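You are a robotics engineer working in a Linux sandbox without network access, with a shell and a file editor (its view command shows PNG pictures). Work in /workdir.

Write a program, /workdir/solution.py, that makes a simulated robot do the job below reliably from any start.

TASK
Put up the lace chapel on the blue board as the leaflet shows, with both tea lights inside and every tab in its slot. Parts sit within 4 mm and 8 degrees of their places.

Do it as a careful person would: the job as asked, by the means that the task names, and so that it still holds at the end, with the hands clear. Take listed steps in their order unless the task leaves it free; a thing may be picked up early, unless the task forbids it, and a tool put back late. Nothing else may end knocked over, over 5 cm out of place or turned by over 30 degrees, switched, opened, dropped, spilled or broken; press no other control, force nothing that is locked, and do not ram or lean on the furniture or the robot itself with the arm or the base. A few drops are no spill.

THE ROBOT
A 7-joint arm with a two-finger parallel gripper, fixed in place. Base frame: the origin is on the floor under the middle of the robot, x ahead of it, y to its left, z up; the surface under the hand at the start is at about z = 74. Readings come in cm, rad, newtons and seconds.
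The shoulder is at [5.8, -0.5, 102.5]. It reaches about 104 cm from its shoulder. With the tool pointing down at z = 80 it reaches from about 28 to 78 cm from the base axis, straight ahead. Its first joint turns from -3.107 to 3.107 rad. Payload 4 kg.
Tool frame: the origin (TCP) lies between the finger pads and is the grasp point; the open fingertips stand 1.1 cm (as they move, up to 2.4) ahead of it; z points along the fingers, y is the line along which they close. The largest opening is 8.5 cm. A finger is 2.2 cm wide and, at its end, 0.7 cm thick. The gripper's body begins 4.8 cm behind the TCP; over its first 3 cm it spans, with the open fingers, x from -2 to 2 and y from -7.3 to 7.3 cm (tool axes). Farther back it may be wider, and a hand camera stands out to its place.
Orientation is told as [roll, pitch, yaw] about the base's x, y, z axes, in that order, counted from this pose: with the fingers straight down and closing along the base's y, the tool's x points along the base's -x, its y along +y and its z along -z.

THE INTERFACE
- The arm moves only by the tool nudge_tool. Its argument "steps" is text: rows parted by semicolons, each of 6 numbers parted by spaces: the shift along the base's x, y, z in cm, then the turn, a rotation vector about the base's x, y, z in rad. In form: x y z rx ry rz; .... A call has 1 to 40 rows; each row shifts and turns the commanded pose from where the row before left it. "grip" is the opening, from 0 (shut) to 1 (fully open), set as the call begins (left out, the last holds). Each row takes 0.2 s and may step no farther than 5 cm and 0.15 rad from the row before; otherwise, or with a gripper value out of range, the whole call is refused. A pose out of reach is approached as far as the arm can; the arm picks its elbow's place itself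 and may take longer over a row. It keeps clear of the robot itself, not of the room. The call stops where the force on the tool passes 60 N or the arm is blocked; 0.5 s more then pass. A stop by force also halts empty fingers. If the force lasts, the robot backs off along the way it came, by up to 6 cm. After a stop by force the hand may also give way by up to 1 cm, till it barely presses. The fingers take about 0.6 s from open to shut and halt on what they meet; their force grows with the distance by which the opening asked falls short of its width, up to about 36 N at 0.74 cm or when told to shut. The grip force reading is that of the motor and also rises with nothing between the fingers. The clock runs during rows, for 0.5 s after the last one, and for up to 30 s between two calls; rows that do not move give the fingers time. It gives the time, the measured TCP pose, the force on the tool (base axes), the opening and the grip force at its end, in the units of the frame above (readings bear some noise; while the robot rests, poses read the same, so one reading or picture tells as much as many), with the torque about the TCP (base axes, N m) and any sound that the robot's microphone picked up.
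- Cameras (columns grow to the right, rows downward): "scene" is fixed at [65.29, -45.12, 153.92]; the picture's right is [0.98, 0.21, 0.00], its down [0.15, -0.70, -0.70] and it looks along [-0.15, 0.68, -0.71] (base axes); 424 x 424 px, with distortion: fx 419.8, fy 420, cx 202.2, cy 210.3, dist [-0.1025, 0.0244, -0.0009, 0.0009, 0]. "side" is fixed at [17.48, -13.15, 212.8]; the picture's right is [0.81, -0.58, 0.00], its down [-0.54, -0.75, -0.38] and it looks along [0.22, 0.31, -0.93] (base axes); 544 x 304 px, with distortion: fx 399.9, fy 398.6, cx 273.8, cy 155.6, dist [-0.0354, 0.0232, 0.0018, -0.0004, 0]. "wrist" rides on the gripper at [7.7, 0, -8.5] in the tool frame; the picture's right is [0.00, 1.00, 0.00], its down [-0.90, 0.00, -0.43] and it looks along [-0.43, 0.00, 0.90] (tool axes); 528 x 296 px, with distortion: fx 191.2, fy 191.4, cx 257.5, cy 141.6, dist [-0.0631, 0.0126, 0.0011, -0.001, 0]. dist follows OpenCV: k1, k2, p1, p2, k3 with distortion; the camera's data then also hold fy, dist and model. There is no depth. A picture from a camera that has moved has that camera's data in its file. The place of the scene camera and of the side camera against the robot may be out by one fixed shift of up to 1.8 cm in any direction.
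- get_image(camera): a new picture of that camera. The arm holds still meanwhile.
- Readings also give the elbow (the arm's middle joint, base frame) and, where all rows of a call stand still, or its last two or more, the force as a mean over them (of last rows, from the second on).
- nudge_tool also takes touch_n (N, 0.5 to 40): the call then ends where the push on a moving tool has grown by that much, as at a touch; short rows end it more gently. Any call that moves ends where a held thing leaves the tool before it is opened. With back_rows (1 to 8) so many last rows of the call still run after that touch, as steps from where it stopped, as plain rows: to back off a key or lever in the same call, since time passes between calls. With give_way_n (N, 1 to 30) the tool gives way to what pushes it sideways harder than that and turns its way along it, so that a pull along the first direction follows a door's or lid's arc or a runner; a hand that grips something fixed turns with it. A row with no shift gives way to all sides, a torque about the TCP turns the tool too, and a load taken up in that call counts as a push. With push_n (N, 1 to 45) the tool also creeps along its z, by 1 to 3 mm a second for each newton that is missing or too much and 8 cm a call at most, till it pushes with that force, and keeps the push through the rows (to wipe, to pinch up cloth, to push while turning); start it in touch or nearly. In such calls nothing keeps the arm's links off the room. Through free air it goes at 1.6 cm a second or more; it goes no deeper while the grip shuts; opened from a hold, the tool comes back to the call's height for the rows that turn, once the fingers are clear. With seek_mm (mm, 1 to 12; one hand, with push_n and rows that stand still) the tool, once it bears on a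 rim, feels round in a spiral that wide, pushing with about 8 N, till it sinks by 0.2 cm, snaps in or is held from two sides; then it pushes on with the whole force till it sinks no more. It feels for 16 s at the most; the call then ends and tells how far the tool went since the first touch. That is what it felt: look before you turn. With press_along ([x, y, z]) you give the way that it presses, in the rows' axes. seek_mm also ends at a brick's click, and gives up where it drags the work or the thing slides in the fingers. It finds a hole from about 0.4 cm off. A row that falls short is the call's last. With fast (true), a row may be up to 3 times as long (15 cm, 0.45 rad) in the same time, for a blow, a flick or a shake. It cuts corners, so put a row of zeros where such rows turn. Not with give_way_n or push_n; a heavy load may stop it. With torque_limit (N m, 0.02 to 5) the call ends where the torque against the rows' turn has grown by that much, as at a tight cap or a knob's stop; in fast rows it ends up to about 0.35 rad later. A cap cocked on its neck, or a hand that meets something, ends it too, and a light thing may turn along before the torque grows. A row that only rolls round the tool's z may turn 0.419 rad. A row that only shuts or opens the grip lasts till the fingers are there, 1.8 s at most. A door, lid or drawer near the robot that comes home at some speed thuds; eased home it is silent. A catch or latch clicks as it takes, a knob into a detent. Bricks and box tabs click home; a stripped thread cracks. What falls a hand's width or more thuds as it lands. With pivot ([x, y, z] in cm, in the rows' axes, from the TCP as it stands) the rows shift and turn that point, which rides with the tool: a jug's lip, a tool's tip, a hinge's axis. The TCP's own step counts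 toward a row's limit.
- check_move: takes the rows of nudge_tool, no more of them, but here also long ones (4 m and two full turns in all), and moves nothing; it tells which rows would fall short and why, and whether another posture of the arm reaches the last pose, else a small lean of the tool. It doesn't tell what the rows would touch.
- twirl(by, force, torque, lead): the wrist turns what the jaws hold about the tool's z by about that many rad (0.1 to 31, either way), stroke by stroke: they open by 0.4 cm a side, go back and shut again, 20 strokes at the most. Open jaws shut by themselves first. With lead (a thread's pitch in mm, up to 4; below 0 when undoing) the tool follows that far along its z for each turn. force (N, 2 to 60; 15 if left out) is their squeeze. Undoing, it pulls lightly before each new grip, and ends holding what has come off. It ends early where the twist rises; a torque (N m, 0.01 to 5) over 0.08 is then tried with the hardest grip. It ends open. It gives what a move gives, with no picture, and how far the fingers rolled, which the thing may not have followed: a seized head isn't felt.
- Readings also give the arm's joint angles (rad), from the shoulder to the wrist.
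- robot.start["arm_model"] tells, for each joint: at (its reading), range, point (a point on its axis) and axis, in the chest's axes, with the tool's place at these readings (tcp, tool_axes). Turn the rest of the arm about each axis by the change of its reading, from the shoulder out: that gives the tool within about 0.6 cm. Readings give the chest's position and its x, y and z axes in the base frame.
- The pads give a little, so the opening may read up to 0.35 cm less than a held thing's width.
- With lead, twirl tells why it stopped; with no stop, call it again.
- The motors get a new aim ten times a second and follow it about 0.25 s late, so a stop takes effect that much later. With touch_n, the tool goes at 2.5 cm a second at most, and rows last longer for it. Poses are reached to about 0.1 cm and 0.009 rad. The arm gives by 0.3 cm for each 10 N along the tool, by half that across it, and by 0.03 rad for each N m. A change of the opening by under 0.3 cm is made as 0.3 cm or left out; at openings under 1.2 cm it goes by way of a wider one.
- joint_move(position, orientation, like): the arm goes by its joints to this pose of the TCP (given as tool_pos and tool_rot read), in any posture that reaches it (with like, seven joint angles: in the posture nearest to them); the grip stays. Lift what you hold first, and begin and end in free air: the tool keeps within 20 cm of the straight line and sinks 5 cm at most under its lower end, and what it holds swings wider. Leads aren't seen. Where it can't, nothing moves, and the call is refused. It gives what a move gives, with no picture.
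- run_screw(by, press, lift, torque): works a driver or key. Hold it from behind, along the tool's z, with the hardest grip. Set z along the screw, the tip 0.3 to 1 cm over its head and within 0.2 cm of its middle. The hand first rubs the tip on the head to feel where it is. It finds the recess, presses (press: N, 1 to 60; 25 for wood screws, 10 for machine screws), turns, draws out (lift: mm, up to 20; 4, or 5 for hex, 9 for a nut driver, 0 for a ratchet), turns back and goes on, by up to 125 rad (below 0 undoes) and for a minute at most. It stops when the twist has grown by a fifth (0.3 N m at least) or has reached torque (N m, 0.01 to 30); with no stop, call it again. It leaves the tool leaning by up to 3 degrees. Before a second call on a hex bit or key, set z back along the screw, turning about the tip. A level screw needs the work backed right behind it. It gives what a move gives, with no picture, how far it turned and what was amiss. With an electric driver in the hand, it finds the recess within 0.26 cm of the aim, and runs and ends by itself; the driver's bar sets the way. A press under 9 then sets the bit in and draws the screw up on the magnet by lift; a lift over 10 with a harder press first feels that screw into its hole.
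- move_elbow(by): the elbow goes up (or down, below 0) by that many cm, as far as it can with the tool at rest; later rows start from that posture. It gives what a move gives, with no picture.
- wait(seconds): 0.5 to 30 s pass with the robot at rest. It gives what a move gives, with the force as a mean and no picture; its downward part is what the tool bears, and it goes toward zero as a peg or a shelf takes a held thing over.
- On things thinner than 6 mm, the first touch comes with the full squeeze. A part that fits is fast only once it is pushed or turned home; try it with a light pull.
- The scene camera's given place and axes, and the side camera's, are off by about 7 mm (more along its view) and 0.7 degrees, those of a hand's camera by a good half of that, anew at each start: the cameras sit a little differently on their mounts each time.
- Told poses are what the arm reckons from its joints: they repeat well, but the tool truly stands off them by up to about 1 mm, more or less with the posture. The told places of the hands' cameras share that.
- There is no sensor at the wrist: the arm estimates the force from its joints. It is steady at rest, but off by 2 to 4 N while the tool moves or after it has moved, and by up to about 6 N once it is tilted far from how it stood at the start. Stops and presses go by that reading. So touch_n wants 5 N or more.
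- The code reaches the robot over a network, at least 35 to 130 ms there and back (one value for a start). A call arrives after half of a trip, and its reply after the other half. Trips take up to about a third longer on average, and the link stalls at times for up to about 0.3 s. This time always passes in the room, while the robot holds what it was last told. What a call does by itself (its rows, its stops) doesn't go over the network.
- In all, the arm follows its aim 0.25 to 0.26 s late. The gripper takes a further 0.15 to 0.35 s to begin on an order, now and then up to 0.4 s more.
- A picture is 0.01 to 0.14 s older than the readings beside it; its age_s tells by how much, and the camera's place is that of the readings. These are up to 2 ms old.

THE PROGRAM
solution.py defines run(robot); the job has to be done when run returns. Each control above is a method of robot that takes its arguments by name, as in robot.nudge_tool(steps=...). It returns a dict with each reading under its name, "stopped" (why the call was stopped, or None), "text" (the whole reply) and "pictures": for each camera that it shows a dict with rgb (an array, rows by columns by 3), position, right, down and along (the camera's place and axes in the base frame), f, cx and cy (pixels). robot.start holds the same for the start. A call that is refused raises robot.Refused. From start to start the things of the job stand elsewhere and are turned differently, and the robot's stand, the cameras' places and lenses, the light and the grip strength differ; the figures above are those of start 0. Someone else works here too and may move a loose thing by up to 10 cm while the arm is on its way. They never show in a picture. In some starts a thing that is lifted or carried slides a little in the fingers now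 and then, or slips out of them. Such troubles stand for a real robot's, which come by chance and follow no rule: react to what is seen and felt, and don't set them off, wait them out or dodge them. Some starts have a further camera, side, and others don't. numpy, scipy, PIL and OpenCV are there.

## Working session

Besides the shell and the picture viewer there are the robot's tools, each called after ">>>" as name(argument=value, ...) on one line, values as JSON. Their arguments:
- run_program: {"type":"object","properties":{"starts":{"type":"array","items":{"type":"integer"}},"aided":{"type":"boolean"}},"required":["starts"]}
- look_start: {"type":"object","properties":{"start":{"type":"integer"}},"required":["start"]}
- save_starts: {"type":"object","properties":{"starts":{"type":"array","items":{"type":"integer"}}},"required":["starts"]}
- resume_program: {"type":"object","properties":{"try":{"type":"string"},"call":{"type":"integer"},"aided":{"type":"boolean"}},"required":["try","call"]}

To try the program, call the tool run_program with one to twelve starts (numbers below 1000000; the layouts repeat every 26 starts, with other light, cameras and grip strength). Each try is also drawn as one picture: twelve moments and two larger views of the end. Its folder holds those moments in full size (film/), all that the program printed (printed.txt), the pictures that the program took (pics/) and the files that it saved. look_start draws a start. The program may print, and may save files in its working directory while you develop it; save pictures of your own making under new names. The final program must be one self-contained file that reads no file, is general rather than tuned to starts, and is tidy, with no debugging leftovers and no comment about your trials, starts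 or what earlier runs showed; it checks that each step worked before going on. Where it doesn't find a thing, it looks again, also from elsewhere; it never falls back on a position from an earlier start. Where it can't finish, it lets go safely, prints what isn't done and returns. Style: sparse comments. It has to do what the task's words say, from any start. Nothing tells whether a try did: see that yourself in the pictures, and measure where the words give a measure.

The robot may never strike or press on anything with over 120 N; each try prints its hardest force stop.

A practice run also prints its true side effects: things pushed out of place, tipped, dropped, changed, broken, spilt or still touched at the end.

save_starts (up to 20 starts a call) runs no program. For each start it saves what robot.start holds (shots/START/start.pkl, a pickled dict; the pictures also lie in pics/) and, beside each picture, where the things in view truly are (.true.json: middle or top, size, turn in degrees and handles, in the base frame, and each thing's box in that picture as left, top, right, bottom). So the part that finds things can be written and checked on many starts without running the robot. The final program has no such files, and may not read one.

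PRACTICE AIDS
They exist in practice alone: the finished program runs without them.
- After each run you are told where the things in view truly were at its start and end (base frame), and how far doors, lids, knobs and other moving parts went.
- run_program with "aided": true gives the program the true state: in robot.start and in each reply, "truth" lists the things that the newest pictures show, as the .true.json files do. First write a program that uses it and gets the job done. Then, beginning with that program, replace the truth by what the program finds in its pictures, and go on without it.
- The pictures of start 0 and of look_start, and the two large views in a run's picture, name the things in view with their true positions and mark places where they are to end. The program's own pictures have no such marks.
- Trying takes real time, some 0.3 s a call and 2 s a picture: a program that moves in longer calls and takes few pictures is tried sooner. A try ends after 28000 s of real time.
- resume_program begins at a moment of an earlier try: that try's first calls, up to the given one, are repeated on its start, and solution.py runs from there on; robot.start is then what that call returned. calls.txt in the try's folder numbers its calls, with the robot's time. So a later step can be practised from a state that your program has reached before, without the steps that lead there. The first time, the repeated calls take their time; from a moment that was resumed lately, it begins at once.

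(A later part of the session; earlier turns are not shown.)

```bash
cd /workdir && sed -n 225,600p src/40_job.py
```

```text
def shunning(poses, tried):
    return sum(8 * (norm(poses - T, axis=(-2, -1)) < 1.2) for T in tried)


def plan_rescue(part, rests, things, shunned):
    """The first transfer in the easiest chain that takes a part to a seat of its own, by way of other resting places.
    Each rest is a place and what it costs to end there; the shunned tool poses have been tried."""
    kind, turns, grips = part.kind, symmetries(part.kind), rescue_grips(part.kind)
    own = np.array([grip.cost for grip in grips])
    loose = np.array([grip.width != THICK for grip in grips]) * (1000 if kind == 'fir' else 30)
    tools = part.pose @ turns[:, None] @ [grip.pose for grip in grips]
    start = efforts(kind, part.pose, grips, things, True) + own + shunning(tools, shunned)
    leave = np.array([efforts(kind, raised(place.pose, 0.9 * (place.kind == 'deck')), grips, things, False)
                      + loose * (place.kind in PANELS) for place, _ in rests])
    values = np.array([value for _, value in rests], float)
    onward = (leave.min(1) + values[:, None]).min(0) + own
    for r in np.flatnonzero(np.isinf(values)):
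        values[r] = 6 + (efforts(kind, rests[r][0].pose, grips, things, True) + onward).min()
    total = start.min(0) + leave.min(1) + values[:, None]
    r, g = np.unravel_index(total.argmin(), total.shape)
    trace('RESCUE cost %.1f = pick %.1f (own %.1f) put %.1f then %.1f' % (total[r, g], start[:, g].min(), own[g], leave[r, :, g].min(), values[r]), 'w', grips[g][1:3], 'at', grips[g].pose[:3, 3].round(1), 'dir', grips[g].pose[:3, 2].round(2), 'to', rests[r][0].kind, rests[r][0].root.kind)
    first, second = turns[start[:, g].argmin()], turns[leave[r, :, g].argmin()]
    return grips[g]._replace(pose=first @ grips[g].pose, cost=total[r, g]), rests[r][0], second @ first.T


def lies_flat(part):
    return part.kind in PANELS and abs(part.pose[2, 1]) > 0.85


def touches(part, way, plates):
    """Poses from which the shut fingers can move a part: on its face if it lies flat, else behind it."""
    body, centre = carry(part.pose, cloud(part.kind)), carry(part.pose, middle(part.kind))
    tip, heading = shift(-tip_length(0) * Z), np.arctan2(way[1], way[0])
    if lies_flat(part):
        face = shift(centre + THICK / 2 * Z) @ DOWN
        return [face @ turn(yaw * Z) @ turn(lean * Y) @ shift(1.1 * np.sign(lean) * X) @ tip
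                for yaw in np.arange(12) * PI / 6 for lean in (0, 0.3, -0.3, 0.6, -0.6)]
    lane = body[abs((body - centre) @ np.cross(way, Z)) < 0.8]
    spot = centre + (((lane - centre) @ way).min() - 1.9) * way + max(TABLE + 0.03 - centre[2], -1) * Z
    poses = np.array([shift(spot) @ turn((heading + quarters * PI / 2) * Z) @ DOWN @ tip for quarters in range(4)])
    while headroom(np.array([shift(d * way) @ poses[0] for d in range(6)]), 0, plates).min() < 0.15:
        poses = raised(poses, 0.04)
    return [T for T in poses if T[2, 3] - tip_length(0) < lane[:, 2].max()]


def plan_slide(part, things, area, shunned):
    """The cost and the poses of a stroke with shut fingers that slides a part to where it is easier to take."""
    body, centre = carry(part.pose, cloud(part.kind)), carry(part.pose, middle(part.kind))
    plates, options = [thing for thing in things if thing.kind in PLATES], [(np.inf,)]
    level = unit(np.cross(part.pose[:3, 1] + 0.1 * part.pose[:3, 2], Z))
    grips = rescue_grips(part.kind)
    own, slack = [grip.cost for grip in grips], 0.5 if lies_flat(part) else 1
    choices = (range(8), (2, 4, 7), (0, 0.7, -0.7)) if lies_flat(part) else (range(0, 8, 2), (2, 3.6), [0])

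    def move(step, spin):
        return shift(centre + step) @ turn(spin * Z) @ shift(-centre)

    for eighths, length, spin in product(*choices):
        way = carry(turn(eighths * PI / 4 * Z), level)
        swept = np.array([carry(move(s * length * way, s * spin), body) for s in np.linspace(0, 1, 30)])
        free = np.array([outside(piece, swept) for thing in things for piece in thing.bodies])
        ends, starts = np.array([centre, centre + (length + 0.5) * way])[:, :2], touches(part, way, plates)
        if not starts or ((free[:, 0] > 0.3) & (free.min(1) < -0.03)).sum() > 3 or outside(area, ends[1]) > -0.5:
            continue
        stroke = np.array([move(s * (length + slack) * way, 1.35 * s * spin) @ starts for s in np.linspace(0, 1, 4)])
        costs = np.max([effort(poses, 0, 0, things) for poses in stroke], 0) + shunning(stroke[-1], shunned)
        after = efforts(part.kind, move(length * way, spin) @ part.pose, grips, things, True) + own
        brink = any(outside(plate.bodies[0][4:, :2], ends).prod() < 0 for plate in plates)
        options.append((costs.min() + min(after.min() + length, 80 - length) + 4 * abs(spin) + 12 * brink,
                        *stroke[:, costs.argmin()]))
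        trace('   slide', way.round(2), length, spin, brink, 'cost %.1f then %.1f' % (costs.min(), after.min()))
    return min(options, key=itemgetter(0))


# ---------------------------------------------------------------- the job

WANTED = [('board', 1, 0.55), ('narrow rack', 1, 0.6), ('wide rack', 1, 0.6), ('spire', 1, 0.62), ('roof', 1, 0.42),
          ('tea light', 2, 0.72)]
OVERVIEWS = [[(70, 30, 30), (20, 30, 30), (-30, 30, 30), (-45, 38, 50), (-10, 38, 50), (25, 38, 50), (60, 38, 50)],
             [(85, 30, 40), (45, 50, 55), (45, 25, 26), (5, 50, 55), (-5, 25, 26), (-30, 50, 55), (-65, 30, 40)]]


def offsets(grip):
    """Where else to try a slot, along and across it, the likeliest first."""
    doubt = np.array((0.06, 0.06) if not grip.run else (0.15, 0.05) if grip.width == THICK else (0.05, 0.2))
    grid = 0.09 * np.array(list(product(range(-6, 7), repeat=2)))
    odds = norm(grid / doubt, axis=1)
    return [(0, 0)] + [grid[i] for i in np.argsort(odds, kind='stable')[1:] if odds[i] < 3.1]


def overview(azimuth, tilt, radius=42):
    return (shift(SHOULDER) @ turn(np.radians(azimuth) * Z) @ shift([radius, 0, 26]) @ turn(-np.radians(tilt) * Y)
            @ turn(PI * Z) @ DOWN @ shift(-CAMERA))


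def viewpoints(point, obstacles, count, distance=26):
    """Tool poses that show a point from directions as unlike each other as the arm and the room allow."""
    azimuth = np.arctan2(point[1], point[0] - SHOULDER[0])
    ways = np.concatenate([circle(np.sin(a), np.cos(a), 12) for a in np.radians([3, 25, 40, 52])])
    hands = np.array([turn(azimuth * Z) @ turn(-tilt * Y) @ turn((PI + spin) * Z) @ DOWN @ shift(-CAMERA)
                      for spin in (0, 0.8, -0.8, 1.6, -1.6) for tilt in (0, 0.35, 0.7, -0.3)])
    poses = (np.array([shift(point + distance * way) for way in ways])[:, None] @ hands).reshape(-1, 4, 4)
    x, y, z = (inv(poses @ LENS) @ np.r_[point, 1])[:, :3].T
    poses = poses[(abs(x) < 0.9 * z) & (abs(y + 0.3 * z) < 0.22 * z) & (strain(poses) < -0.5)]
    poses = poses[clearance(poses, 5.2, obstacles) > 3]
    if not len(poses):
        return []
    eyes, chosen = (poses @ LENS)[:, :3, 3], [0]
    while len(chosen) < count:
        chosen.append(norm(eyes[:, None] - eyes[chosen], axis=-1).min(1).round(1).argmax())
    return [poses[i] for i in [0] + sorted(set(chosen) - {0}, key=lambda i: joints(poses[i])[0][5])]


def low_way(poses, hold, things, area):
    """Bends a way round or closely over the things, so that a tea light stays level on it and cannot fall far."""
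    points, ends = clouds(things), (np.array(poses)[[0, -1]] @ hold)[:, :3, 3]
    grid = KDTree(np.mgrid[-10:100:1.5, -90:90:1.5].reshape(2, -1).T)
    tops = np.array([points[near, 2].max(initial=TABLE + DECK) - TABLE
                     for near in KDTree(points[:, :2]).query_ball_point(grid.data, 4.3)])
    beyond = abs(norm(grid.data - SHOULDER[:2], axis=1) - 50) - 20
    toll = 1 + (tops - 5).clip(0) ** 2 + 4 * (outside(area, grid.data) + 1).clip(0) ** 2 + beyond.clip(0) ** 2
    first, *cells = grid.query(ends[:, :2])[1]
    before = dijkstra(grid.sparse_distance_matrix(grid, 3.5).multiply(toll).tocsr(), True, first, True)[1]
    while cells[0] != first:
        cells.insert(0, before[cells[0]])
    spots = [ends[0, :2], *grid.data[cells[1:-1]], ends[1, :2]]
    yaws = [np.arctan2(T[1, 0] - T[0, 1], T[0, 0] + T[1, 1]) for T in np.array(poses) @ hold]

    @lru_cache(None)
    def lowest(i, j):
        options = np.array([flat(*spots[i], yaws[j], TABLE + DECK + h) @ inv(hold) for h in np.arange(2, 14, 0.25)])
        distances = norm(points[:, :2] - spots[i], axis=1)
        under = points[distances < 3.4, 2].max(initial=TABLE)
        lack = np.max([1 - clearance(options, jaw('tea light')[0], points[distances < 30]), (strain(options) - 0.4) / 2,
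                       under + 1.1 - (options @ hold)[:, 2, 3]], 0).clip(0)
        return options[lack.argmin()] if lack.min() < 0.4 else None

    # The hand turns on the way, at its end or at its beginning.
    even = np.linspace(0, 1, 2 * max(len(spots), len(yaws)))
    early, late = (2 * even).clip(0, 1), (2 * even - 1).clip(0, 1)
    timings = np.transpose([(even, early, late), (even, late, early)], (1, 2, 0)) * [len(spots) - 1, len(yaws) - 1]
    paths = [[lowest(*step) for step in np.unique(timing, axis=0)] for timing in timings.round().astype(int)]
    path = min([path for path in paths if all(T is not None for T in path)], default=[],
               key=lambda path: sum((T[2, 3] - TABLE) ** 2 * (0.3 + away(T, U)) for T, U in zip(path, path[1:])))
    return [raised(T, max(A[2, 3], B[2, 3]) - T[2, 3]) for A, B in zip(path, path[1:]) for T in (A, B)]


class Job:
    def __init__(self, robot):
        self.arm = Arm(robot)
        self.things, self.first_views = [], []
        self.board = self.area = None
        self.held = self.hold = self.grip = None

    def occupant(self, seat):
        return next((thing for thing in self.things if thing.base is seat), None)

    def empty_slots(self, plate):
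        return [seat for seat in plate.seats if seat.kind in PANELS and not self.occupant(seat)]

    def room_along(self, path, points):
        room = min(clearance(path, 5.2, points).min(), headroom(np.array(path), 5.2, []).min())
        if self.held:
            body = cloud(self.held.kind)
            low, high = body.min(0) - 2.5 * Z, body.max(0)
            for T in path:
                local = carry(inv(T @ self.hold), points)
                room = min(room, norm(local - np.clip(local, low, high), axis=1).min(),
                           carry(T @ self.hold, body)[:, 2].min() - TABLE)
        return room

    def go_over(self, goal, above=0, opening=None):
        """Rises, and crosses to a pose over the goal; gives the way down from there."""
        points, start, routes = clouds(self.things), self.arm.aim, []
        if self.held and self.held.kind == 'tea light':
            path = low_way([start, *swing(start, goal, self.arm.angles[4:]), goal], self.hold, self.things, self.area)
            trace('low way', path and np.round([(T @ self.hold)[2, 3] - TABLE for T in path[::2]], 1))
            if path:
                down = column(goal, max(path[-1][2, 3], goal[2, 3] + min(above, 4)))[::-1]
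                self.arm.follow(path + down[:1])
                return down
        for top in np.arange(max(goal[2, 3] + above, TABLE + 18), max(goal[2, 3] + above + 1, TABLE + 50), 2):
            up, down = column(start, top), column(goal, top)[::-1]
            across = [up[-1]] + swing(up[-1], down[0], self.arm.angles[4:]) + [down[0]]
            routes.append((self.room_along(across, points), up[1:-1] + across, down))
            if routes[-1][0] > 2.5:
                break
        _, path, down = max(routes, key=itemgetter(0))
        trace('go over z %.1f room %.1f strain %.1f' % (down[0][2, 3], max(r[0] for r in routes), strain(np.array(path + down)).max()))
        self.arm.follow(path)
        self.arm.lift_elbow()
        if opening is not None and abs(opening - self.arm.opening) > 0.2:
            self.arm.grip(opening)
        return down

    def descend(self, down, height):
        """Follows a way down to a height over its end."""
        end = column(down[-1], down[-1][2, 3] + height)[-1]
        self.arm.follow([T for T in down if end[2, 3] + 0.5 < T[2, 3] < self.arm.aim[2, 3]] + [end])

    def survey(self):
        arm, views, calibrated = self.arm, [], False
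        for stations in OVERVIEWS:
            views += self.look_round(stations)
            missing = self.identify(views, [self.board] * calibrated)
            if self.board and not calibrated:
                calibrated = any(self.calibrate() for _ in range(3))
                for view in views:
                    view.pose = view.told @ arm.mount
                missing = self.identify(views, [self.board] * calibrated)
            if calibrated and not missing:
                break
        else:
            raise Trouble('not found: ' + ', '.join(missing or ["the board's slots"]))
        for rack in [thing for thing in self.things if thing.seats and thing is not self.board]:
            self.inspect(rack, views)
        self.mark_area()
        self.first_views = views
        for kind in HEIGHT:
            mark_evidence(views, kind, self.things)

    def mark_area(self):
        """Notes the stretch of table on which the things of the job stand."""
        near = [thing for thing in self.things
                if thing.kind != 'leaflet' or norm(thing.pose[:3, 3] - self.board.pose[:3, 3]) < 40]
        points = clouds(near)[:, :2]
        self.area = points[ConvexHull(points).vertices]

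    def look_round(self, stations):
        views = []
        self.arm.follow(column(self.arm.aim, TABLE + 38), opening=0)
        for station in stations:
            with suppress(self.arm.robot.Refused):
                self.arm.unwind(overview(*station))
                views.append(self.arm.look())
        return views

    def look_at(self, point, count, distance=26):
        views = []
        for station in viewpoints(point, clouds(self.things), count, distance):
            with suppress(Trouble):
                self.go_over(station)
                views.append(self.arm.look())
        return views

    def identify(self, views, known=()):
        """Finds everything in the views; gives the kinds that are missing."""
        self.things = [*known] + [Thing('leaflet', T) for score, T in detect(views, 'leaflet', (45, 0), 90, 4)
                                  if score > 0.38 and unit(T[:2, 3]) @ T[:2, 1] > 0.4]
        missing = []
        for kind, count, least in WANTED[len(known):]:
            found = detect(views, kind, (40, 0), 85, count + 4)
            trace(kind, [(round(score, 2), xyt(T).tolist()) for score, T in found if self.vacant(T[:3, 3])][:count + 1])
            found = [T for score, T in found if score > least and self.vacant(T[:3, 3]) and norm(T[:2, 3]) < 105]
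            missing += [kind] * (len(found) < count)
            self.things += [Thing(kind, refine(views, kind, T).pose) for T in found[:count]]
        self.board = next((thing for thing in self.things if thing.kind == 'board'), None)
        self.things += [Thing(seat.kind, np.eye(4), seat) for rack in self.things if rack is not self.board
                        for seat in rack.seats]
        trace([(t.kind, xyt(t.pose).tolist()) for t in self.things if not t.base])
        return missing

    def inspect(self, rack, views):
        """Settles a rack's place, and which end is which, from close by."""
        near = self.look_at(rack.pose[:3, 3] + 4 * Z, 4, 32)
        for view in near:
            view.hide([carry(thing.pose, hull(thing.kind)) for thing in self.things if thing.kind in ('roof', 'spire')])
        T = detect(near or views, rack.kind, rack.pose[:2, 3], 12)[0][1]
        fit = refine(near or views, rack.kind, T)
        trace('inspect', rack.kind, xyt(inv(rack.pose) @ T), xyt(fit.pose), np.round(fit[1:], 2))
        rack.local = fit.pose

    def vacant(self, point, but=None):
        for thing in self.things:
            if thing is not but and not thing.base:
                local, body = carry(inv(thing.pose), point)[:2], cloud(thing.kind)[:, :2]
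                if (local > body.min(0) - 1).all() and (local < body.max(0) + 1).all():
                    return False
        return True

    def calibrate(self):
        """Measures the camera's mount against the board; tells whether that worked."""
        views, board, points = [], self.board, clouds(self.things)
        stations = [(0, 24, 0), (0, 11, -2.1), (0, 11, -1), (-7, 16, -0.5), (0, 11, 0), (7, 16, 0.5), (0, 11, 1),
                    (0, 11, 2.1)]
        for x, height, spin in stations:
            spot = carry(board.pose, [x, 0, height])
            T = shift(spot) @ turn((np.arctan2(spot[1], spot[0] - SHOULDER[0]) + PI + spin) * Z) @ DOWN
            T = next((U for U in column(T, TABLE + 36) if clearance(U, 1.3, points)[0] > 2.5), None)
            if T is not None:
                path = swing(self.arm.aim, T, self.arm.angles[4:]) + [T]
                self.arm.follow(path if clearance(path, 1.3, points).min() > 2.5 else self.go_over(T))
                self.arm.lift_elbow()
                views.append(self.arm.look())
        T = detect(views, 'board', board.pose[:2, 3], 12)[0][1]
        fits = [calibrate(views, U, self.empty_slots(board)) for U in T @ symmetries('board')]
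        share, mount, board.local = max(fits, key=itemgetter(0))
        trace('mount', gap(np.eye(4), mount).round(4), xyt(board.pose), 'shares', [round(float(f[0]), 2) for f in fits], len(views))
        if share > 0.55:
            self.arm.mount = mount
        return share > 0.55

    def sight(self, thing, views, focus=None, support=0):
        """Updates a thing's pose from the views, also if it has been moved; tells whether it was seen."""
        if not views:
            return False
        kind, slots, old = thing.kind, self.empty_slots(thing), thing.pose
        screens = [carry(other.pose, hull(other.kind)) for other in self.things if other is not thing
                   and other.kind in (HEIGHT if kind in PLATES else ('roof', 'spire'))]
        if self.held:
            body = hull(self.held.kind)
            screens.append(carry(self.arm.pose @ self.hold, np.r_[body, body - 1.5 * Z]))
        for view in views:
            view.hide(screens)
        fit = refine(views, kind, old, slots, focus, (0.35, 0.25), 0.3)
        trace('sight', kind, 'n %d support %.1f share %.2f' % fit[1:], xyt(fit.pose), 'moved', xyt(inv(old) @ fit.pose))
        if fit.share < 0.65 or fit.count < 10:
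            guesses = [old] + [min(T @ symmetries(kind), key=lambda U: norm(gap(old, U)[3:]))
                               for score, T in detect(views, kind, old[:2, 3], 12, 3, old[2, 3])
                               if score > 0.2 and (kind in PLATES or thing.base or self.vacant(T[:3, 3], thing))]
            others = [refine(views, kind, T, slots, focus) for T in guesses]
            trace('   others', [(xyt(f.pose).tolist(), np.round(f[1:], 2).tolist()) for f in others])
            fit = max([fit] + [other for other in others if other.support > 2.5 and other.count > fit.count + 3],
                      key=lambda option: option.count * option.share)
        if fit.share < 0.5 / len(views) ** 0.2 or fit.count < 10 or fit.support < support - 0.01:
            return False
        thing.local = inv(thing.base.pose) @ fit.pose if thing.base else fit.pose
        return True

    def locate(self, thing):
        """Finds a thing from where the hand is, or else from elsewhere."""
        if self.sight(thing, [self.arm.look()]):
            return
        here, points, views = self.arm.aim, clouds(self.things), []
        stations = [here @ shift(side * 9 * Y) for side in (1, -1)] + viewpoints(thing.pose[:3, 3], points, 5, 38)
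        for station in stations:
            if strain(station) < 0 and self.room_along([station], points) > 2.5:
                trace('ELSEWHERE')
                self.go_over(station)
                views = views[-3:] * (not self.held) + [self.arm.look()]
                if self.sight(thing, views, support=2.5):
                    return
        thing.astray = thing.kind not in PLATES
        raise Trouble(f'the {thing.kind} is not to be seen')

    def reach(self, thing, local, above, opening=None):
        """Brings the hand over a pose that rides on a thing, which may be moved meanwhile; gives the way down."""
        for _ in range(4):
            goal = thing.pose @ local
            hover = self.go_over(goal, above, opening)[0]
            self.locate(thing)
            if away(goal, thing.pose @ local) < 1.5:
                if away(hover, self.arm.aim) > 1:
                    hover = self.go_over(thing.pose @ local, above)[0]
                return column(thing.pose @ local, hover[2, 3])[::-1]
            trace('MOVED', thing.kind, gap(goal, thing.pose @ local).round(2))
            if not self.held:
                break
        raise Trouble(f'the {thing.kind} was moved')

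    def pick(self, part, grip):
        arm, root = self.arm, part.root if part.kind in PANELS else part
        down = self.reach(root, inv(root.pose) @ part.pose @ grip.pose, 9, grip.opening)
        hover = HEIGHT[part.kind] - grip.pose[2, 3] + 3.8
        self.descend(down, hover)
        seen = self.sight(root, [arm.look()], (inv(root.pose) @ part.pose)[:3, 3])
        goal = part.pose @ grip.pose
        if away(goal, down[-1]) > 1 or root is part and not seen:
            raise Trouble(f'the {root.kind} was moved')
        self.seize(part, grip, column(goal, goal[2, 3] + hover)[::-1])

    def seize(self, part, grip, way):
        """Shuts the fingers on a part at the end of the way, and lifts it."""
        arm = self.arm
        arm.follow(way[:1])
        part.astray = True
```

```bash
cd /workdir && cat src/20_vision.py src/85_debug.py src/90_wrap.py x/cock.py; ls runs | tail -8; ls runs/047_start546
```

```text
# ---------------------------------------------------------------- seeing

FINGER_TINT = (1.04, 1, 0.96)


def ramp(value, low, high):
    return np.clip((value - low) / (high - low), 0, 1)


def grown(mask, size=3):
    return cv2.dilate(mask, np.ones((size, size), np.uint8))


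def balanced(rgb, fingers):
    """The picture, scaled so that the commonest grey reads 1; the black fingers tell its tint roughly."""
    smooth = cv2.blur(rgb, (5, 5))
    black = smooth[fingers & (smooth.mean(-1) < 50)].sum(0) + 1
    pixels = smooth[::3, ::3].reshape(-1, 3)
    pixels = pixels[pixels.mean(1) >= min(55, pixels.mean())]
    tints, level = pixels / (pixels.mean(1, keepdims=True) + 1e-3), pixels.mean() + 1
    tint = 1 + 0.65 * (black / black.mean() - FINGER_TINT)
    for radius in (0.14, 0.1, 0.07, 0.05):
        near = norm(tints - tint, axis=1) < radius
        if near.sum() > 200:
            tint, level = np.median(tints[near], 0), np.median(pixels[near].mean(1))
    return (rgb / tint / level).astype(np.float32)


class View:
    def __init__(self, picture, opening, mount):
        self.lens = picture
        self.told = shift(picture['position'])
        axes = np.array([picture['right'], picture['down'], picture['along']], float).T
        self.told[:3, :3] = Rotation.from_matrix(axes).as_matrix()
        self.pose = self.told @ mount
        tool = self.told @ inv(LENS)
        fingers = [carry(tool, body * [1, side, 1]) for body in finger_solids(opening) for side in (1, -1)]
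        self.hidden = self.fingers = grown(self.draw(fingers), 9) > 0
        self.decks = self.draw([])
        r, g, b = np.moveaxis(balanced(np.asarray(picture['rgb'], np.float32), self.fingers), -1, 0)
        total = r + g + b + 0.1
        light, warm, rosy = total / 3, (r - b) / total, (r - g) / total
        yellow = ramp(warm, 0.07, 0.11) * ramp(rosy, 0.01, 0.03) * ramp(rosy, 0.2, 0.15)
        plain = ramp(abs(rosy), 0.05, 0.035) * ramp(warm, -0.06, -0.04)
        self.layers = {
            'r': r, 'g': g, 'b': b, 'light': light,
            'blue': ramp(warm, -0.05, -0.09), 'red': ramp(rosy - 2 * abs(g - b) / total, 0.04, 0.25),
            'green': ramp(rosy, -0.06, -0.12) * ramp((g - b) / total, 0.04, 0.1),
            'yellow': yellow, 'gold': yellow * ramp(warm, 0.21, 0.27),
            'pale': plain * ramp(warm, 0.13, 0.1) * ramp(light, 1.15, 1.55),
            'grey': plain * ramp(warm, 0.06, 0.03) * ramp(light, 1.45, 1.2) * ramp(light, 0.35, 0.5)}
        self.layers['red'] = cv2.morphologyEx(self.layers['red'], cv2.MORPH_CLOSE, np.ones((5, 5), np.uint8))

    def hide(self, bodies):
        self.hidden = self.fingers | (grown(self.draw(bodies)) > 0)

    def sunk(self, points):
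        """Which of the points lie behind one of the decks that have been marked in this view."""
        low = points[..., 2] < TABLE + DECK - 0.1
        low[low] = self.read(self.decks, points[low]) > 0.5
        return low

    def project(self, points):
        local = (points - self.pose[:3, 3]) @ self.pose[:3, :3]
        x, y = np.moveaxis(np.clip(local[..., :2] / np.maximum(local[..., 2:], 1e-3), -3, 3), -1, 0)
        lens = self.lens
        k1, k2, p1, p2, k3 = lens.get('dist', [0] * 5)
        rr = np.minimum(x * x + y * y, 4)
        gain = 1 + rr * (k1 + rr * (k2 + rr * k3))
        u = x * gain + 2 * p1 * x * y + p2 * (rr + 2 * x * x)
        v = y * gain + 2 * p2 * x * y + p1 * (rr + 2 * y * y)
        return np.stack([u * lens['f'] + lens['cx'], v * lens.get('fy', lens['f']) + lens['cy']], -1)

    def draw(self, bodies):
        mask = np.zeros(np.shape(self.lens['rgb'])[:2], np.uint8)
        for body in bodies:
            cv2.fillConvexPoly(mask, cv2.convexHull(np.rint(self.project(body) * 8).astype(np.int32)), 1, shift=3)
        return mask

    def read(self, layer, points):
        """A layer's values where these points show; nan outside the picture and behind the fingers."""
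        uv = self.project(points)
        image = np.where(self.hidden, np.nan, self.layers[layer]) if isinstance(layer, str) else layer.astype(float)
        return ndimage.map_coordinates(image, [uv[..., 1], uv[..., 0]], order=1, cval=np.nan)


@lru_cache(None)
def template(kind):
    """Groups of (layer, weight, points) that tell how a thing looks."""
    if kind in PLATES:
        x, y = PLATES[kind]
        colour = 'blue' if kind == 'board' else 'yellow'
        ring = [dotted(rectangle(x + d, y + d, DECK), 2.5)[0] for d in (-0.6, -2.5, 1.2)]
        groups = [(colour, 0.7, ring[0]), (colour, 0.3, ring[1]), (colour, -0.7, ring[2])]
        for name, layer, z in (('fence', 'gold', 3.2), ('fir', 'green', 4.5)):
            spots = [(sx, d, z) for k, sx, _, _ in SEATS[kind] if k == name and kind != 'board' for d in (-0.7, 0.7)]
            if spots:
                groups += [(layer, 0.3, np.array(spots)), (layer, -0.3, np.array(spots) * [-1, 1, 1])]
        return groups
    if kind == 'leaflet':
        def frame(x, y):
            return on_leaflet(np.array([(a * x, b * y, 0) for a, b in product(np.linspace(-1, 1, 9), repeat=2)
                                        if max(abs(a), abs(b)) == 1]))
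        return [('pale', 1, frame(19.8, 14.2)), ('pale', -0.7, frame(22, 16.4))]
    if kind == 'tea light':
        return [('pale', 0.7, circle(1.25, 1.8, 8)), ('pale', -0.7, circle(2.9, 1.8, 12)),
                ('grey', 0.3, circle(3.2, 1.8, 12))]
    if kind == 'roof':
        inner = np.r_[dotted(rectangle(5.9, 4.3, 0.6), 3)[0], dotted(rectangle(5.9, 0.9, 4), 4)[0]]
        outer = np.r_[dotted(rectangle(7.3, 5.6, 0.6), 3)[0], rectangle(7.3, 3, 4)]
    else:
        inner = np.r_[dotted(rectangle(2.9, 2.9, 0.6), 2)[0], rectangle(1.2, 1.2, 4)]
        outer = np.r_[dotted(rectangle(4.2, 4.2, 0.6), 2)[0], dotted(rectangle(3.3, 3.3, 4), 3.3)[0]]
    return [('red', 1, inner), ('red', -0.8, outer)]


def search(views, groups, centre, span, cell, yaws, z=TABLE):
    """Matches a template all over a square; gives the best score, its yaw and the place of every cell."""
    pad = int(max(norm(points[:, :2], axis=1).max() for _, _, points in groups) / cell) + 2
    n = int(span / cell)
    grid = np.stack(np.meshgrid(*[np.arange(-n - pad, n + pad + 1) * cell] * 2, [0.0], indexing='ij'), -1)[:, :, 0]
    grid = grid + [centre[0], centre[1], z]

    @lru_cache(None)
    def plane(layer, height):
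        values = np.array([view.read(layer, grid + height * Z) for view in views])
        mean = (np.nansum(values, 0) + 0.003) / (np.isfinite(values).sum(0) + 0.01)
        return mean.astype(np.float32)

    scores = np.zeros((len(yaws), 2 * n + 1, 2 * n + 1), np.float32)
    for score, yaw in zip(scores, yaws):
        for layer, weight, points in groups:
            cells = np.rint(carry(turn(yaw * Z), points)[:, :2] / cell).astype(int) + pad
            score += weight / len(points) * sum(plane(layer, round(height, 1))[i:i + 2 * n + 1, j:j + 2 * n + 1]
                                                for (i, j), height in zip(cells, points[:, 2]))
    return scores.max(0), np.asarray(yaws)[scores.argmax(0)], grid[pad:-pad, pad:-pad]


def detect(views, kind, centre, span, count=1, z=TABLE):
    """The best few (score, pose) of a kind of thing in a square."""
    period = {'tea light': 0.01, 'spire': PI / 2, 'roof': PI, 'board': PI}.get(kind, 2 * PI)
    cell = 0.5 if kind in ('tea light', 'spire') else 1
    scores, yaws, grid = search(views, template(kind), centre, span, cell, np.arange(0, period, 0.07), z)
    found = []
    for _ in range(count):
        best = np.unravel_index(scores.argmax(), scores.shape)
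        scores[norm(grid - grid[best], axis=-1) < (30 if kind == 'leaflet' else 3)] = -1
        fine, yaw, place = search(views, template(kind), grid[best], 1.5, cell / 3,
                                  yaws[best] + np.linspace(-0.06, 0.06, 7), z)
        best = np.unravel_index(fine.argmax(), fine.shape)
        found.append((float(fine[best]), flat(*place[best][:2], yaw[best], z)))
    return sorted(found, key=lambda item: -item[0])


class Marks:
    """Points of a thing's edges, and the rays along which one view saw them."""

    def __init__(self, view, points, tangents, seen, visible, good, weight=1.0):
        good = good & visible
        self.view, self.points, self.tangents, self.expected = view, points[good], tangents[good], tangents[visible]
        self.rays = unit(carry(inv(view.pose), seen[good]))
        self.weights = np.full(good.sum(), weight)

    def misfit(self, T, camera=None):
        camera = inv(T) @ (self.view.pose if camera is None else camera)
        normals = unit(np.cross(self.rays @ camera[:3, :3].T, self.tangents))
        return ((self.points - camera[:3, 3]) * normals).sum(1)


def profiles(view, layer, points, tangents, across, offsets, length=0.3):
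    grid = (points[:, None, None] + across[:, None, None] * offsets[:, None, None]
            + tangents[:, None, None] * np.linspace(-length, length, 5)[:, None])
    return view.read(layer, grid).mean(-1)


def edge_marks(view, T, points, tangents, across, reach, layer, gate, weight=1.0):
    """Finds where a layer falls most steeply on the way out across each edge point."""
    spots, along, across = carry(T, points), tangents @ T[:3, :3].T, across @ T[:3, :3].T
    offsets = np.arange(-reach - 0.3, reach + 0.31, 0.04)
    values = profiles(view, layer, spots, along, across, offsets, 0.2)
    whole = np.isfinite(values).all(1)
    values = np.nan_to_num(values)
    fall = -ndimage.gaussian_filter1d(values, 1.5, order=1, mode='nearest')
    rows, k = np.arange(len(points)), fall[:, 7:-7].argmax(1) + 7
    before, peak, after = fall[rows, k - 1], fall[rows, k], fall[rows, k + 1]
    offset = offsets[k] + 0.02 * np.clip((after - before) / (2 * peak - before - after + 1e-9), -1, 1)
    seen = spots + across * offset[:, None]
    good = ((peak >= np.maximum(before, after)) & (values[rows, k + 6] < 0.85 * values[rows, k - 6])
            & (view.read(view.layers[gate], seen - 0.35 * across) > 0.5))
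    return Marks(view, points, tangents, seen, whole, good, weight)


def slot_marks(view, T, seats, reach, layer='b', gate='blue'):
    """Finds the middle lines of a plate's empty slots."""
    lines = [dotted(carry(seat.local, [(side * PANELS[seat.kind][0][0], 0, TAB) for side in (-1, 1)]), 0.6, False, 0.5)
             for seat in seats]
    points, tangents = map(np.concatenate, zip(*lines))
    spots, along = carry(T, points), tangents @ T[:3, :3].T
    across = np.cross(along, Z)
    offsets = np.linspace(-reach - 0.3, reach + 0.3, 45)
    values = profiles(view, layer, spots, along, across, offsets)
    dark = np.nan_to_num(1 - values / (np.linspace(values[:, :3].mean(1), values[:, -3:].mean(1), 45).T + 1e-6))
    depth = dark.max(1)
    weights = np.clip(dark - 0.3 * depth[:, None], 1e-9, None)
    seen = spots + across * (weights @ offsets / weights.sum(1))[:, None]
    sides = profiles(view, gate, spots, along, across, offsets[[0, -1]])
    return Marks(view, points, tangents, seen, np.isfinite(values).all(1), (depth > 0.25) & (sides > 0.5).all(1))


def slot_end_marks(view, T, seats, reach, layer, gate):
    points = np.array([carry(seat.local, (side * (PANELS[seat.kind][0][0] + PLAY), 0, TAB))
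                       for seat in seats for side in (-1, 1)])
    inward = np.array([-side * seat.local[:3, 0] for seat in seats for side in (-1, 1)])
    return edge_marks(view, T, points, np.cross(Z, inward), inward, reach, layer, gate)


def silhouette(view, T, kind):
    """Points of a part's silhouette, with the direction along it and the way out at each."""
    bodies = pieces(kind)
    hulls = [body[cv2.convexHull(view.project(carry(T, body)).astype(np.float32), returnPoints=False)[:, 0]]
             for body in bodies]
    points, tangents = map(np.concatenate, zip(*[dotted(corners, 0.6, trim=0.3) for corners in hulls]))
    across = unit(np.cross(tangents, points - (inv(T) @ view.pose)[:3, 3]))
    rim = view.read(view.draw([carry(T, body) for body in bodies]), carry(T, points + 0.3 * across)) < 0.5
    return points[rim], tangents[rim], across[rim]


def find_marks(view, kind, T, reach, slots=()):
    if kind in ('roof', 'spire'):
        return [edge_marks(view, T, *silhouette(view, T, kind), reach, 'red', 'red')]
    if kind in PANELS or kind == 'tea light' and T[2, 2] < 0.98:
        return [rim_marks(view, T, kind, reach)]
    if kind == 'tea light':
        outward = circle(1, 0, 32)
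        return [edge_marks(view, T, circle(1.8, 1.8, 32), np.cross(Z, outward), outward, reach, 'r', 'light')]
    points, tangents = dotted(rectangle(*PLATES[kind], DECK), 0.7, trim=0.6)
    colours = ('b', 'blue') if kind == 'board' else ('r', 'yellow')
    marks = [edge_marks(view, T, points, tangents, np.cross(tangents, Z), reach, *colours, 0.3)]
    return marks + [find(view, T, slots, min(reach, 0.6), *colours) for find in (slot_marks, slot_end_marks) if slots]


def spread(tangents):
    return tangents[:, :2].T @ tangents[:, :2]


Fit = namedtuple('Fit', 'pose count support share')
LEVEL, ANY = (0, 1, 5), range(6)  # the ways in which a pose may change


def refine(views, kind, T, slots=(), focus=None, reaches=(0.9, 0.5, 0.25), prior=0.01, free=LEVEL):
    """Fits a thing's pose to its edges. Tells how many edge points agree, how many of them
    in the least sure direction, and what share that is of those in sight."""
    free = np.eye(6)[[i for i in free if (kind, i) != ('tea light', 5)]]
    x, stiffness = np.zeros(len(free)), prior * np.diag(free @ np.repeat([1, 150 if kind in PLATES else 5], 3))

    def pose(x):
        return T @ moved(np.eye(4), x @ free)

    def misfit(x):
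        U = pose(x)
        return np.concatenate([m.misfit(U) for m in marks])

    for reach in reaches:
        marks = [m for view in views for m in find_marks(view, kind, pose(x), reach, slots)]
        weights = np.concatenate([m.weights if focus is None else m.weights / (1 + norm(m.points - focus, axis=1) / 6)
                                  for m in marks])
        for scale in np.geomspace(reach, reach / 4, 5):
            error = misfit(x)
            trust = weights / np.sqrt(1 + (error / scale) ** 4)
            slope = np.array([(misfit(x + 1e-4 * e) - error) / 1e-4 * trust for e in np.eye(len(x))])
            x -= np.linalg.solve(slope @ slope.T + stiffness, slope @ (error * trust) + stiffness @ x)
    agree = np.concatenate([m.tangents for m in marks])[abs(misfit(x)) < 0.6 * reach]
    expected = spread(np.concatenate([m.expected for m in marks]))
    share = eigvalsh(spread(agree) + np.eye(2), expected + np.eye(2))[0]
    return Fit(pose(x), len(agree), eigvalsh(spread(agree))[0], share)


def calibrate(views, T, slots):
    """Fits the camera's error on its mount, and the board's pose, to views of the board's slots.
    Also tells what share of the slots' points agree with the result."""
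    x = np.zeros(9)

    def mount(x):
        return shift(x[3:6]) @ turn(x[6:])

    for reaches in ((1.5, 0.9, 0.5, 0.25), (0.5, 0.25), (0.25,)):
        marks = []
        for view in views:
            view.pose = view.told @ mount(x)
            seen = refine([view], 'board', T @ flat(*x[:3]), slots, reaches=reaches, free=(0, 1, 2, 5)).pose
            marks += find_marks(view, 'board', seen, 0.25, slots)[1:]
        fit = least_squares(lambda x: np.concatenate([m.misfit(T @ flat(*x[:3]), m.view.told @ mount(x)) for m in marks]
                                                     + [x[3:6] / 20, x[6:] * 2]), x, loss='soft_l1', f_scale=0.03)
        x = fit.x
    return (abs(fit.fun) < 0.05).sum() / (50 + sum(len(m.expected) for m in marks)), mount(x), T @ flat(*x[:3])


def xyt(T): return np.r_[T[:2, 3], np.degrees(np.arctan2(T[1, 0], T[0, 0]))].round(2)
STATE = dict(n=0, t=0, log=None)
np.set_printoptions(suppress=True, linewidth=200)
def trace(*a):
    if STATE['log']: print('%4d %6.1f' % (STATE['n'], STATE['t']), *a, file=STATE['log'], flush=True)
    elif STATE.get('echo'): print(*a)
def snap(arm, tag):
    arm.robot.get_image(camera='scene' if tag == 'scene' else 'wrist'); trace('snap', tag)
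def hook(job): pass
def keep(job, part, views, centre, hints):
    import pickle, os
    if not STATE['log']: return
    save(job)
    STATE['saved'][STATE['n']]['case'] = dict(part=job.things.index(part), centre=centre, hints=hints, views=[v.lens['n'] for v in views])
    STATE.setdefault('cases', {})[STATE['n']] = STATE['saved'][STATE['n']]
    pickle.dump(STATE['cases'], open('cases.pkl', 'wb'))
    for v in views:
        name = 'view%d.pkl' % v.lens['n']
        if not os.path.exists(name) and len(STATE['cases']) < 25:
            pickle.dump({**v.lens, 'rgb': cv2.imencode('.webp', np.asarray(v.lens['rgb'], np.uint8), [cv2.IMWRITE_WEBP_QUALITY, 101])[1]}, open(name, 'wb'))
def save(job):
    import pickle
    if not STATE['log']: return
    th = job.things
    rec = [(t.kind, t.local.tolist(), t.base and (th.index(t.root), t.root.seats.index(t.base))) for t in th]
    STATE.setdefault('saved', {})[STATE['n']] = dict(things=rec, mount=job.arm.mount.tolist(), aim=job.arm.aim.tolist(), area=job.area.tolist(), astray=[t.astray for t in th])
    pickle.dump(STATE['saved'], open('states.pkl', 'wb'))
def restore(job, d):
    job.things = th = [Thing(k, np.array(l)) for k, l, b in d['things']]
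    for t, (k, l, b) in zip(th, d['things']):
        if b: t.base = th[b[0]].seats[b[1]]
        if k == 'board': job.board = t
    job.mark_area()
    for t, a in zip(th, d.get('astray', [])): t.astray = a
    job.arm.mount, job.arm.aim = np.array(d['mount']), np.array(d['aim'])
class Spy:
    def __init__(s, r): s.r = r; s.start = r.start; s.Refused = r.Refused; s.calls = []
    def __getattr__(s, name):
        def f(**k):
            out = getattr(s.r, name)(**k); STATE['n'] += 1; STATE['t'] = out.get('time_s', STATE['t'])
            STATE['opening'] = out.get('grip_width', STATE.get('opening'))
            for p in (out.get('pictures') or {}).values(): p['n'], p['opening'] = STATE['n'], STATE['opening']
            s.calls.append((STATE['n'], name, k, {a: b for a, b in out.items() if a != 'pictures'}))
            odd = {a: b for a, b in out.items() if 'sound' in a or 'reach' in a or (a == 'stopped' and b)}
            if odd: trace('!!', odd)
            return out
        return f
_run = run
def run(robot):
    import pickle
    STATE['log'] = open('log.txt', 'w'); spy = Spy(robot)
    try: _run(spy)
    finally: pickle.dump(spy.calls, open('calls.pkl', 'wb'))

_ins=Job.insert; _done=Counter()
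def _cock(job,seat,twist):
    if job.grip.run or _done[seat.kind]>={'fence':2,'gable':1,'long wall':1}.get(seat.kind,0): return _ins(job,seat,twist)
    _done[seat.kind]+=1; arm,plate=job.arm,seat.base
    rng=np.random.default_rng(int(abs(plate.pose[0,3])*100)+STATE['n']); side=rng.choice([-1,1]); tilt=side*rng.uniform(.5,.9)/2/PANELS[seat.kind][0][0]
    def tool(h): return seat.pose@shift([-side*rng_al,0,h])@turn(tilt*Y)@twist@inv(job.hold)
    rng_al=rng.uniform(.3,.6)
    job.descend(job.reach(plate,inv(plate.pose)@tool(TAB),5),4); job.sight(plate,[arm.look()],seat.local[:3,3])
    arm.follow([tool(TAB+3)]); arm.follow([tool(TAB+1)],pace=.5); arm.follow([tool(TAB-0.1)],pace=.3,free=False)
    trace('FORCED cock',seat.kind); arm.least_opening=0; arm.grip(1.3); raise Dropped('forced')
Job.insert=_cock
044_start563
044_start564
045_start563
046_start564
047_start537
047_start539
047_start546
047_start564
calls.pkl
calls.txt
cases.pkl
film
film.png
log.txt
pics
printed.txt
solution.py
states.pkl
view1000.pkl
view1003.pkl
view1005.pkl
view1007.pkl
view1009.pkl
view1011.pkl
view1013.pkl
view1015.pkl
view1038.pkl
view1040.pkl
view1042.pkl
view1044.pkl
view1047.pkl
view1050.pkl
view1053.pkl
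view1055.pkl
view1079.pkl
view1081.pkl
view1083.pkl
view1085.pkl
view1087.pkl
view1089.pkl
view1091.pkl
view1093.pkl
view1095.pkl
view1097.pkl
view1099.pkl
view1101.pkl
view1103.pkl
view1105.pkl
view1107.pkl
view1110.pkl
view124.pkl
view126.pkl
view128.pkl
view130.pkl
view132.pkl
view134.pkl
view136.pkl
view139.pkl
view185.pkl
view187.pkl
view189.pkl
view191.pkl
view193.pkl
view195.pkl
view197.pkl
view199.pkl
view265.pkl
view267.pkl
view269.pkl
view271.pkl
view273.pkl
view275.pkl
view277.pkl
view279.pkl
view337.pkl
view339.pkl
view341.pkl
view343.pkl
view345.pkl
view347.pkl
view349.pkl
view351.pkl
view557.pkl
view559.pkl
view561.pkl
view563.pkl
view565.pkl
view567.pkl
view570.pkl
view572.pkl
view583.pkl
view585.pkl
view587.pkl
view589.pkl
view591.pkl
view593.pkl
view596.pkl
view598.pkl
view627.pkl
view629.pkl
view631.pkl
view633.pkl
view636.pkl
view638.pkl
view640.pkl
view642.pkl
view664.pkl
view666.pkl
view668.pkl
view670.pkl
view672.pkl
view674.pkl
view676.pkl
view678.pkl
view724.pkl
view726.pkl
view728.pkl
view730.pkl
view732.pkl
view734.pkl
view736.pkl
view738.pkl
view919.pkl
view921.pkl
view923.pkl
view926.pkl
view929.pkl
view932.pkl
view934.pkl
view936.pkl
view960.pkl
view962.pkl
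view964.pkl
view966.pkl
view968.pkl
view970.pkl
view972.pkl
view974.pkl
view976.pkl
view978.pkl
view980.pkl
view982.pkl
view984.pkl
view986.pkl
view988.pkl
view990.pkl
```

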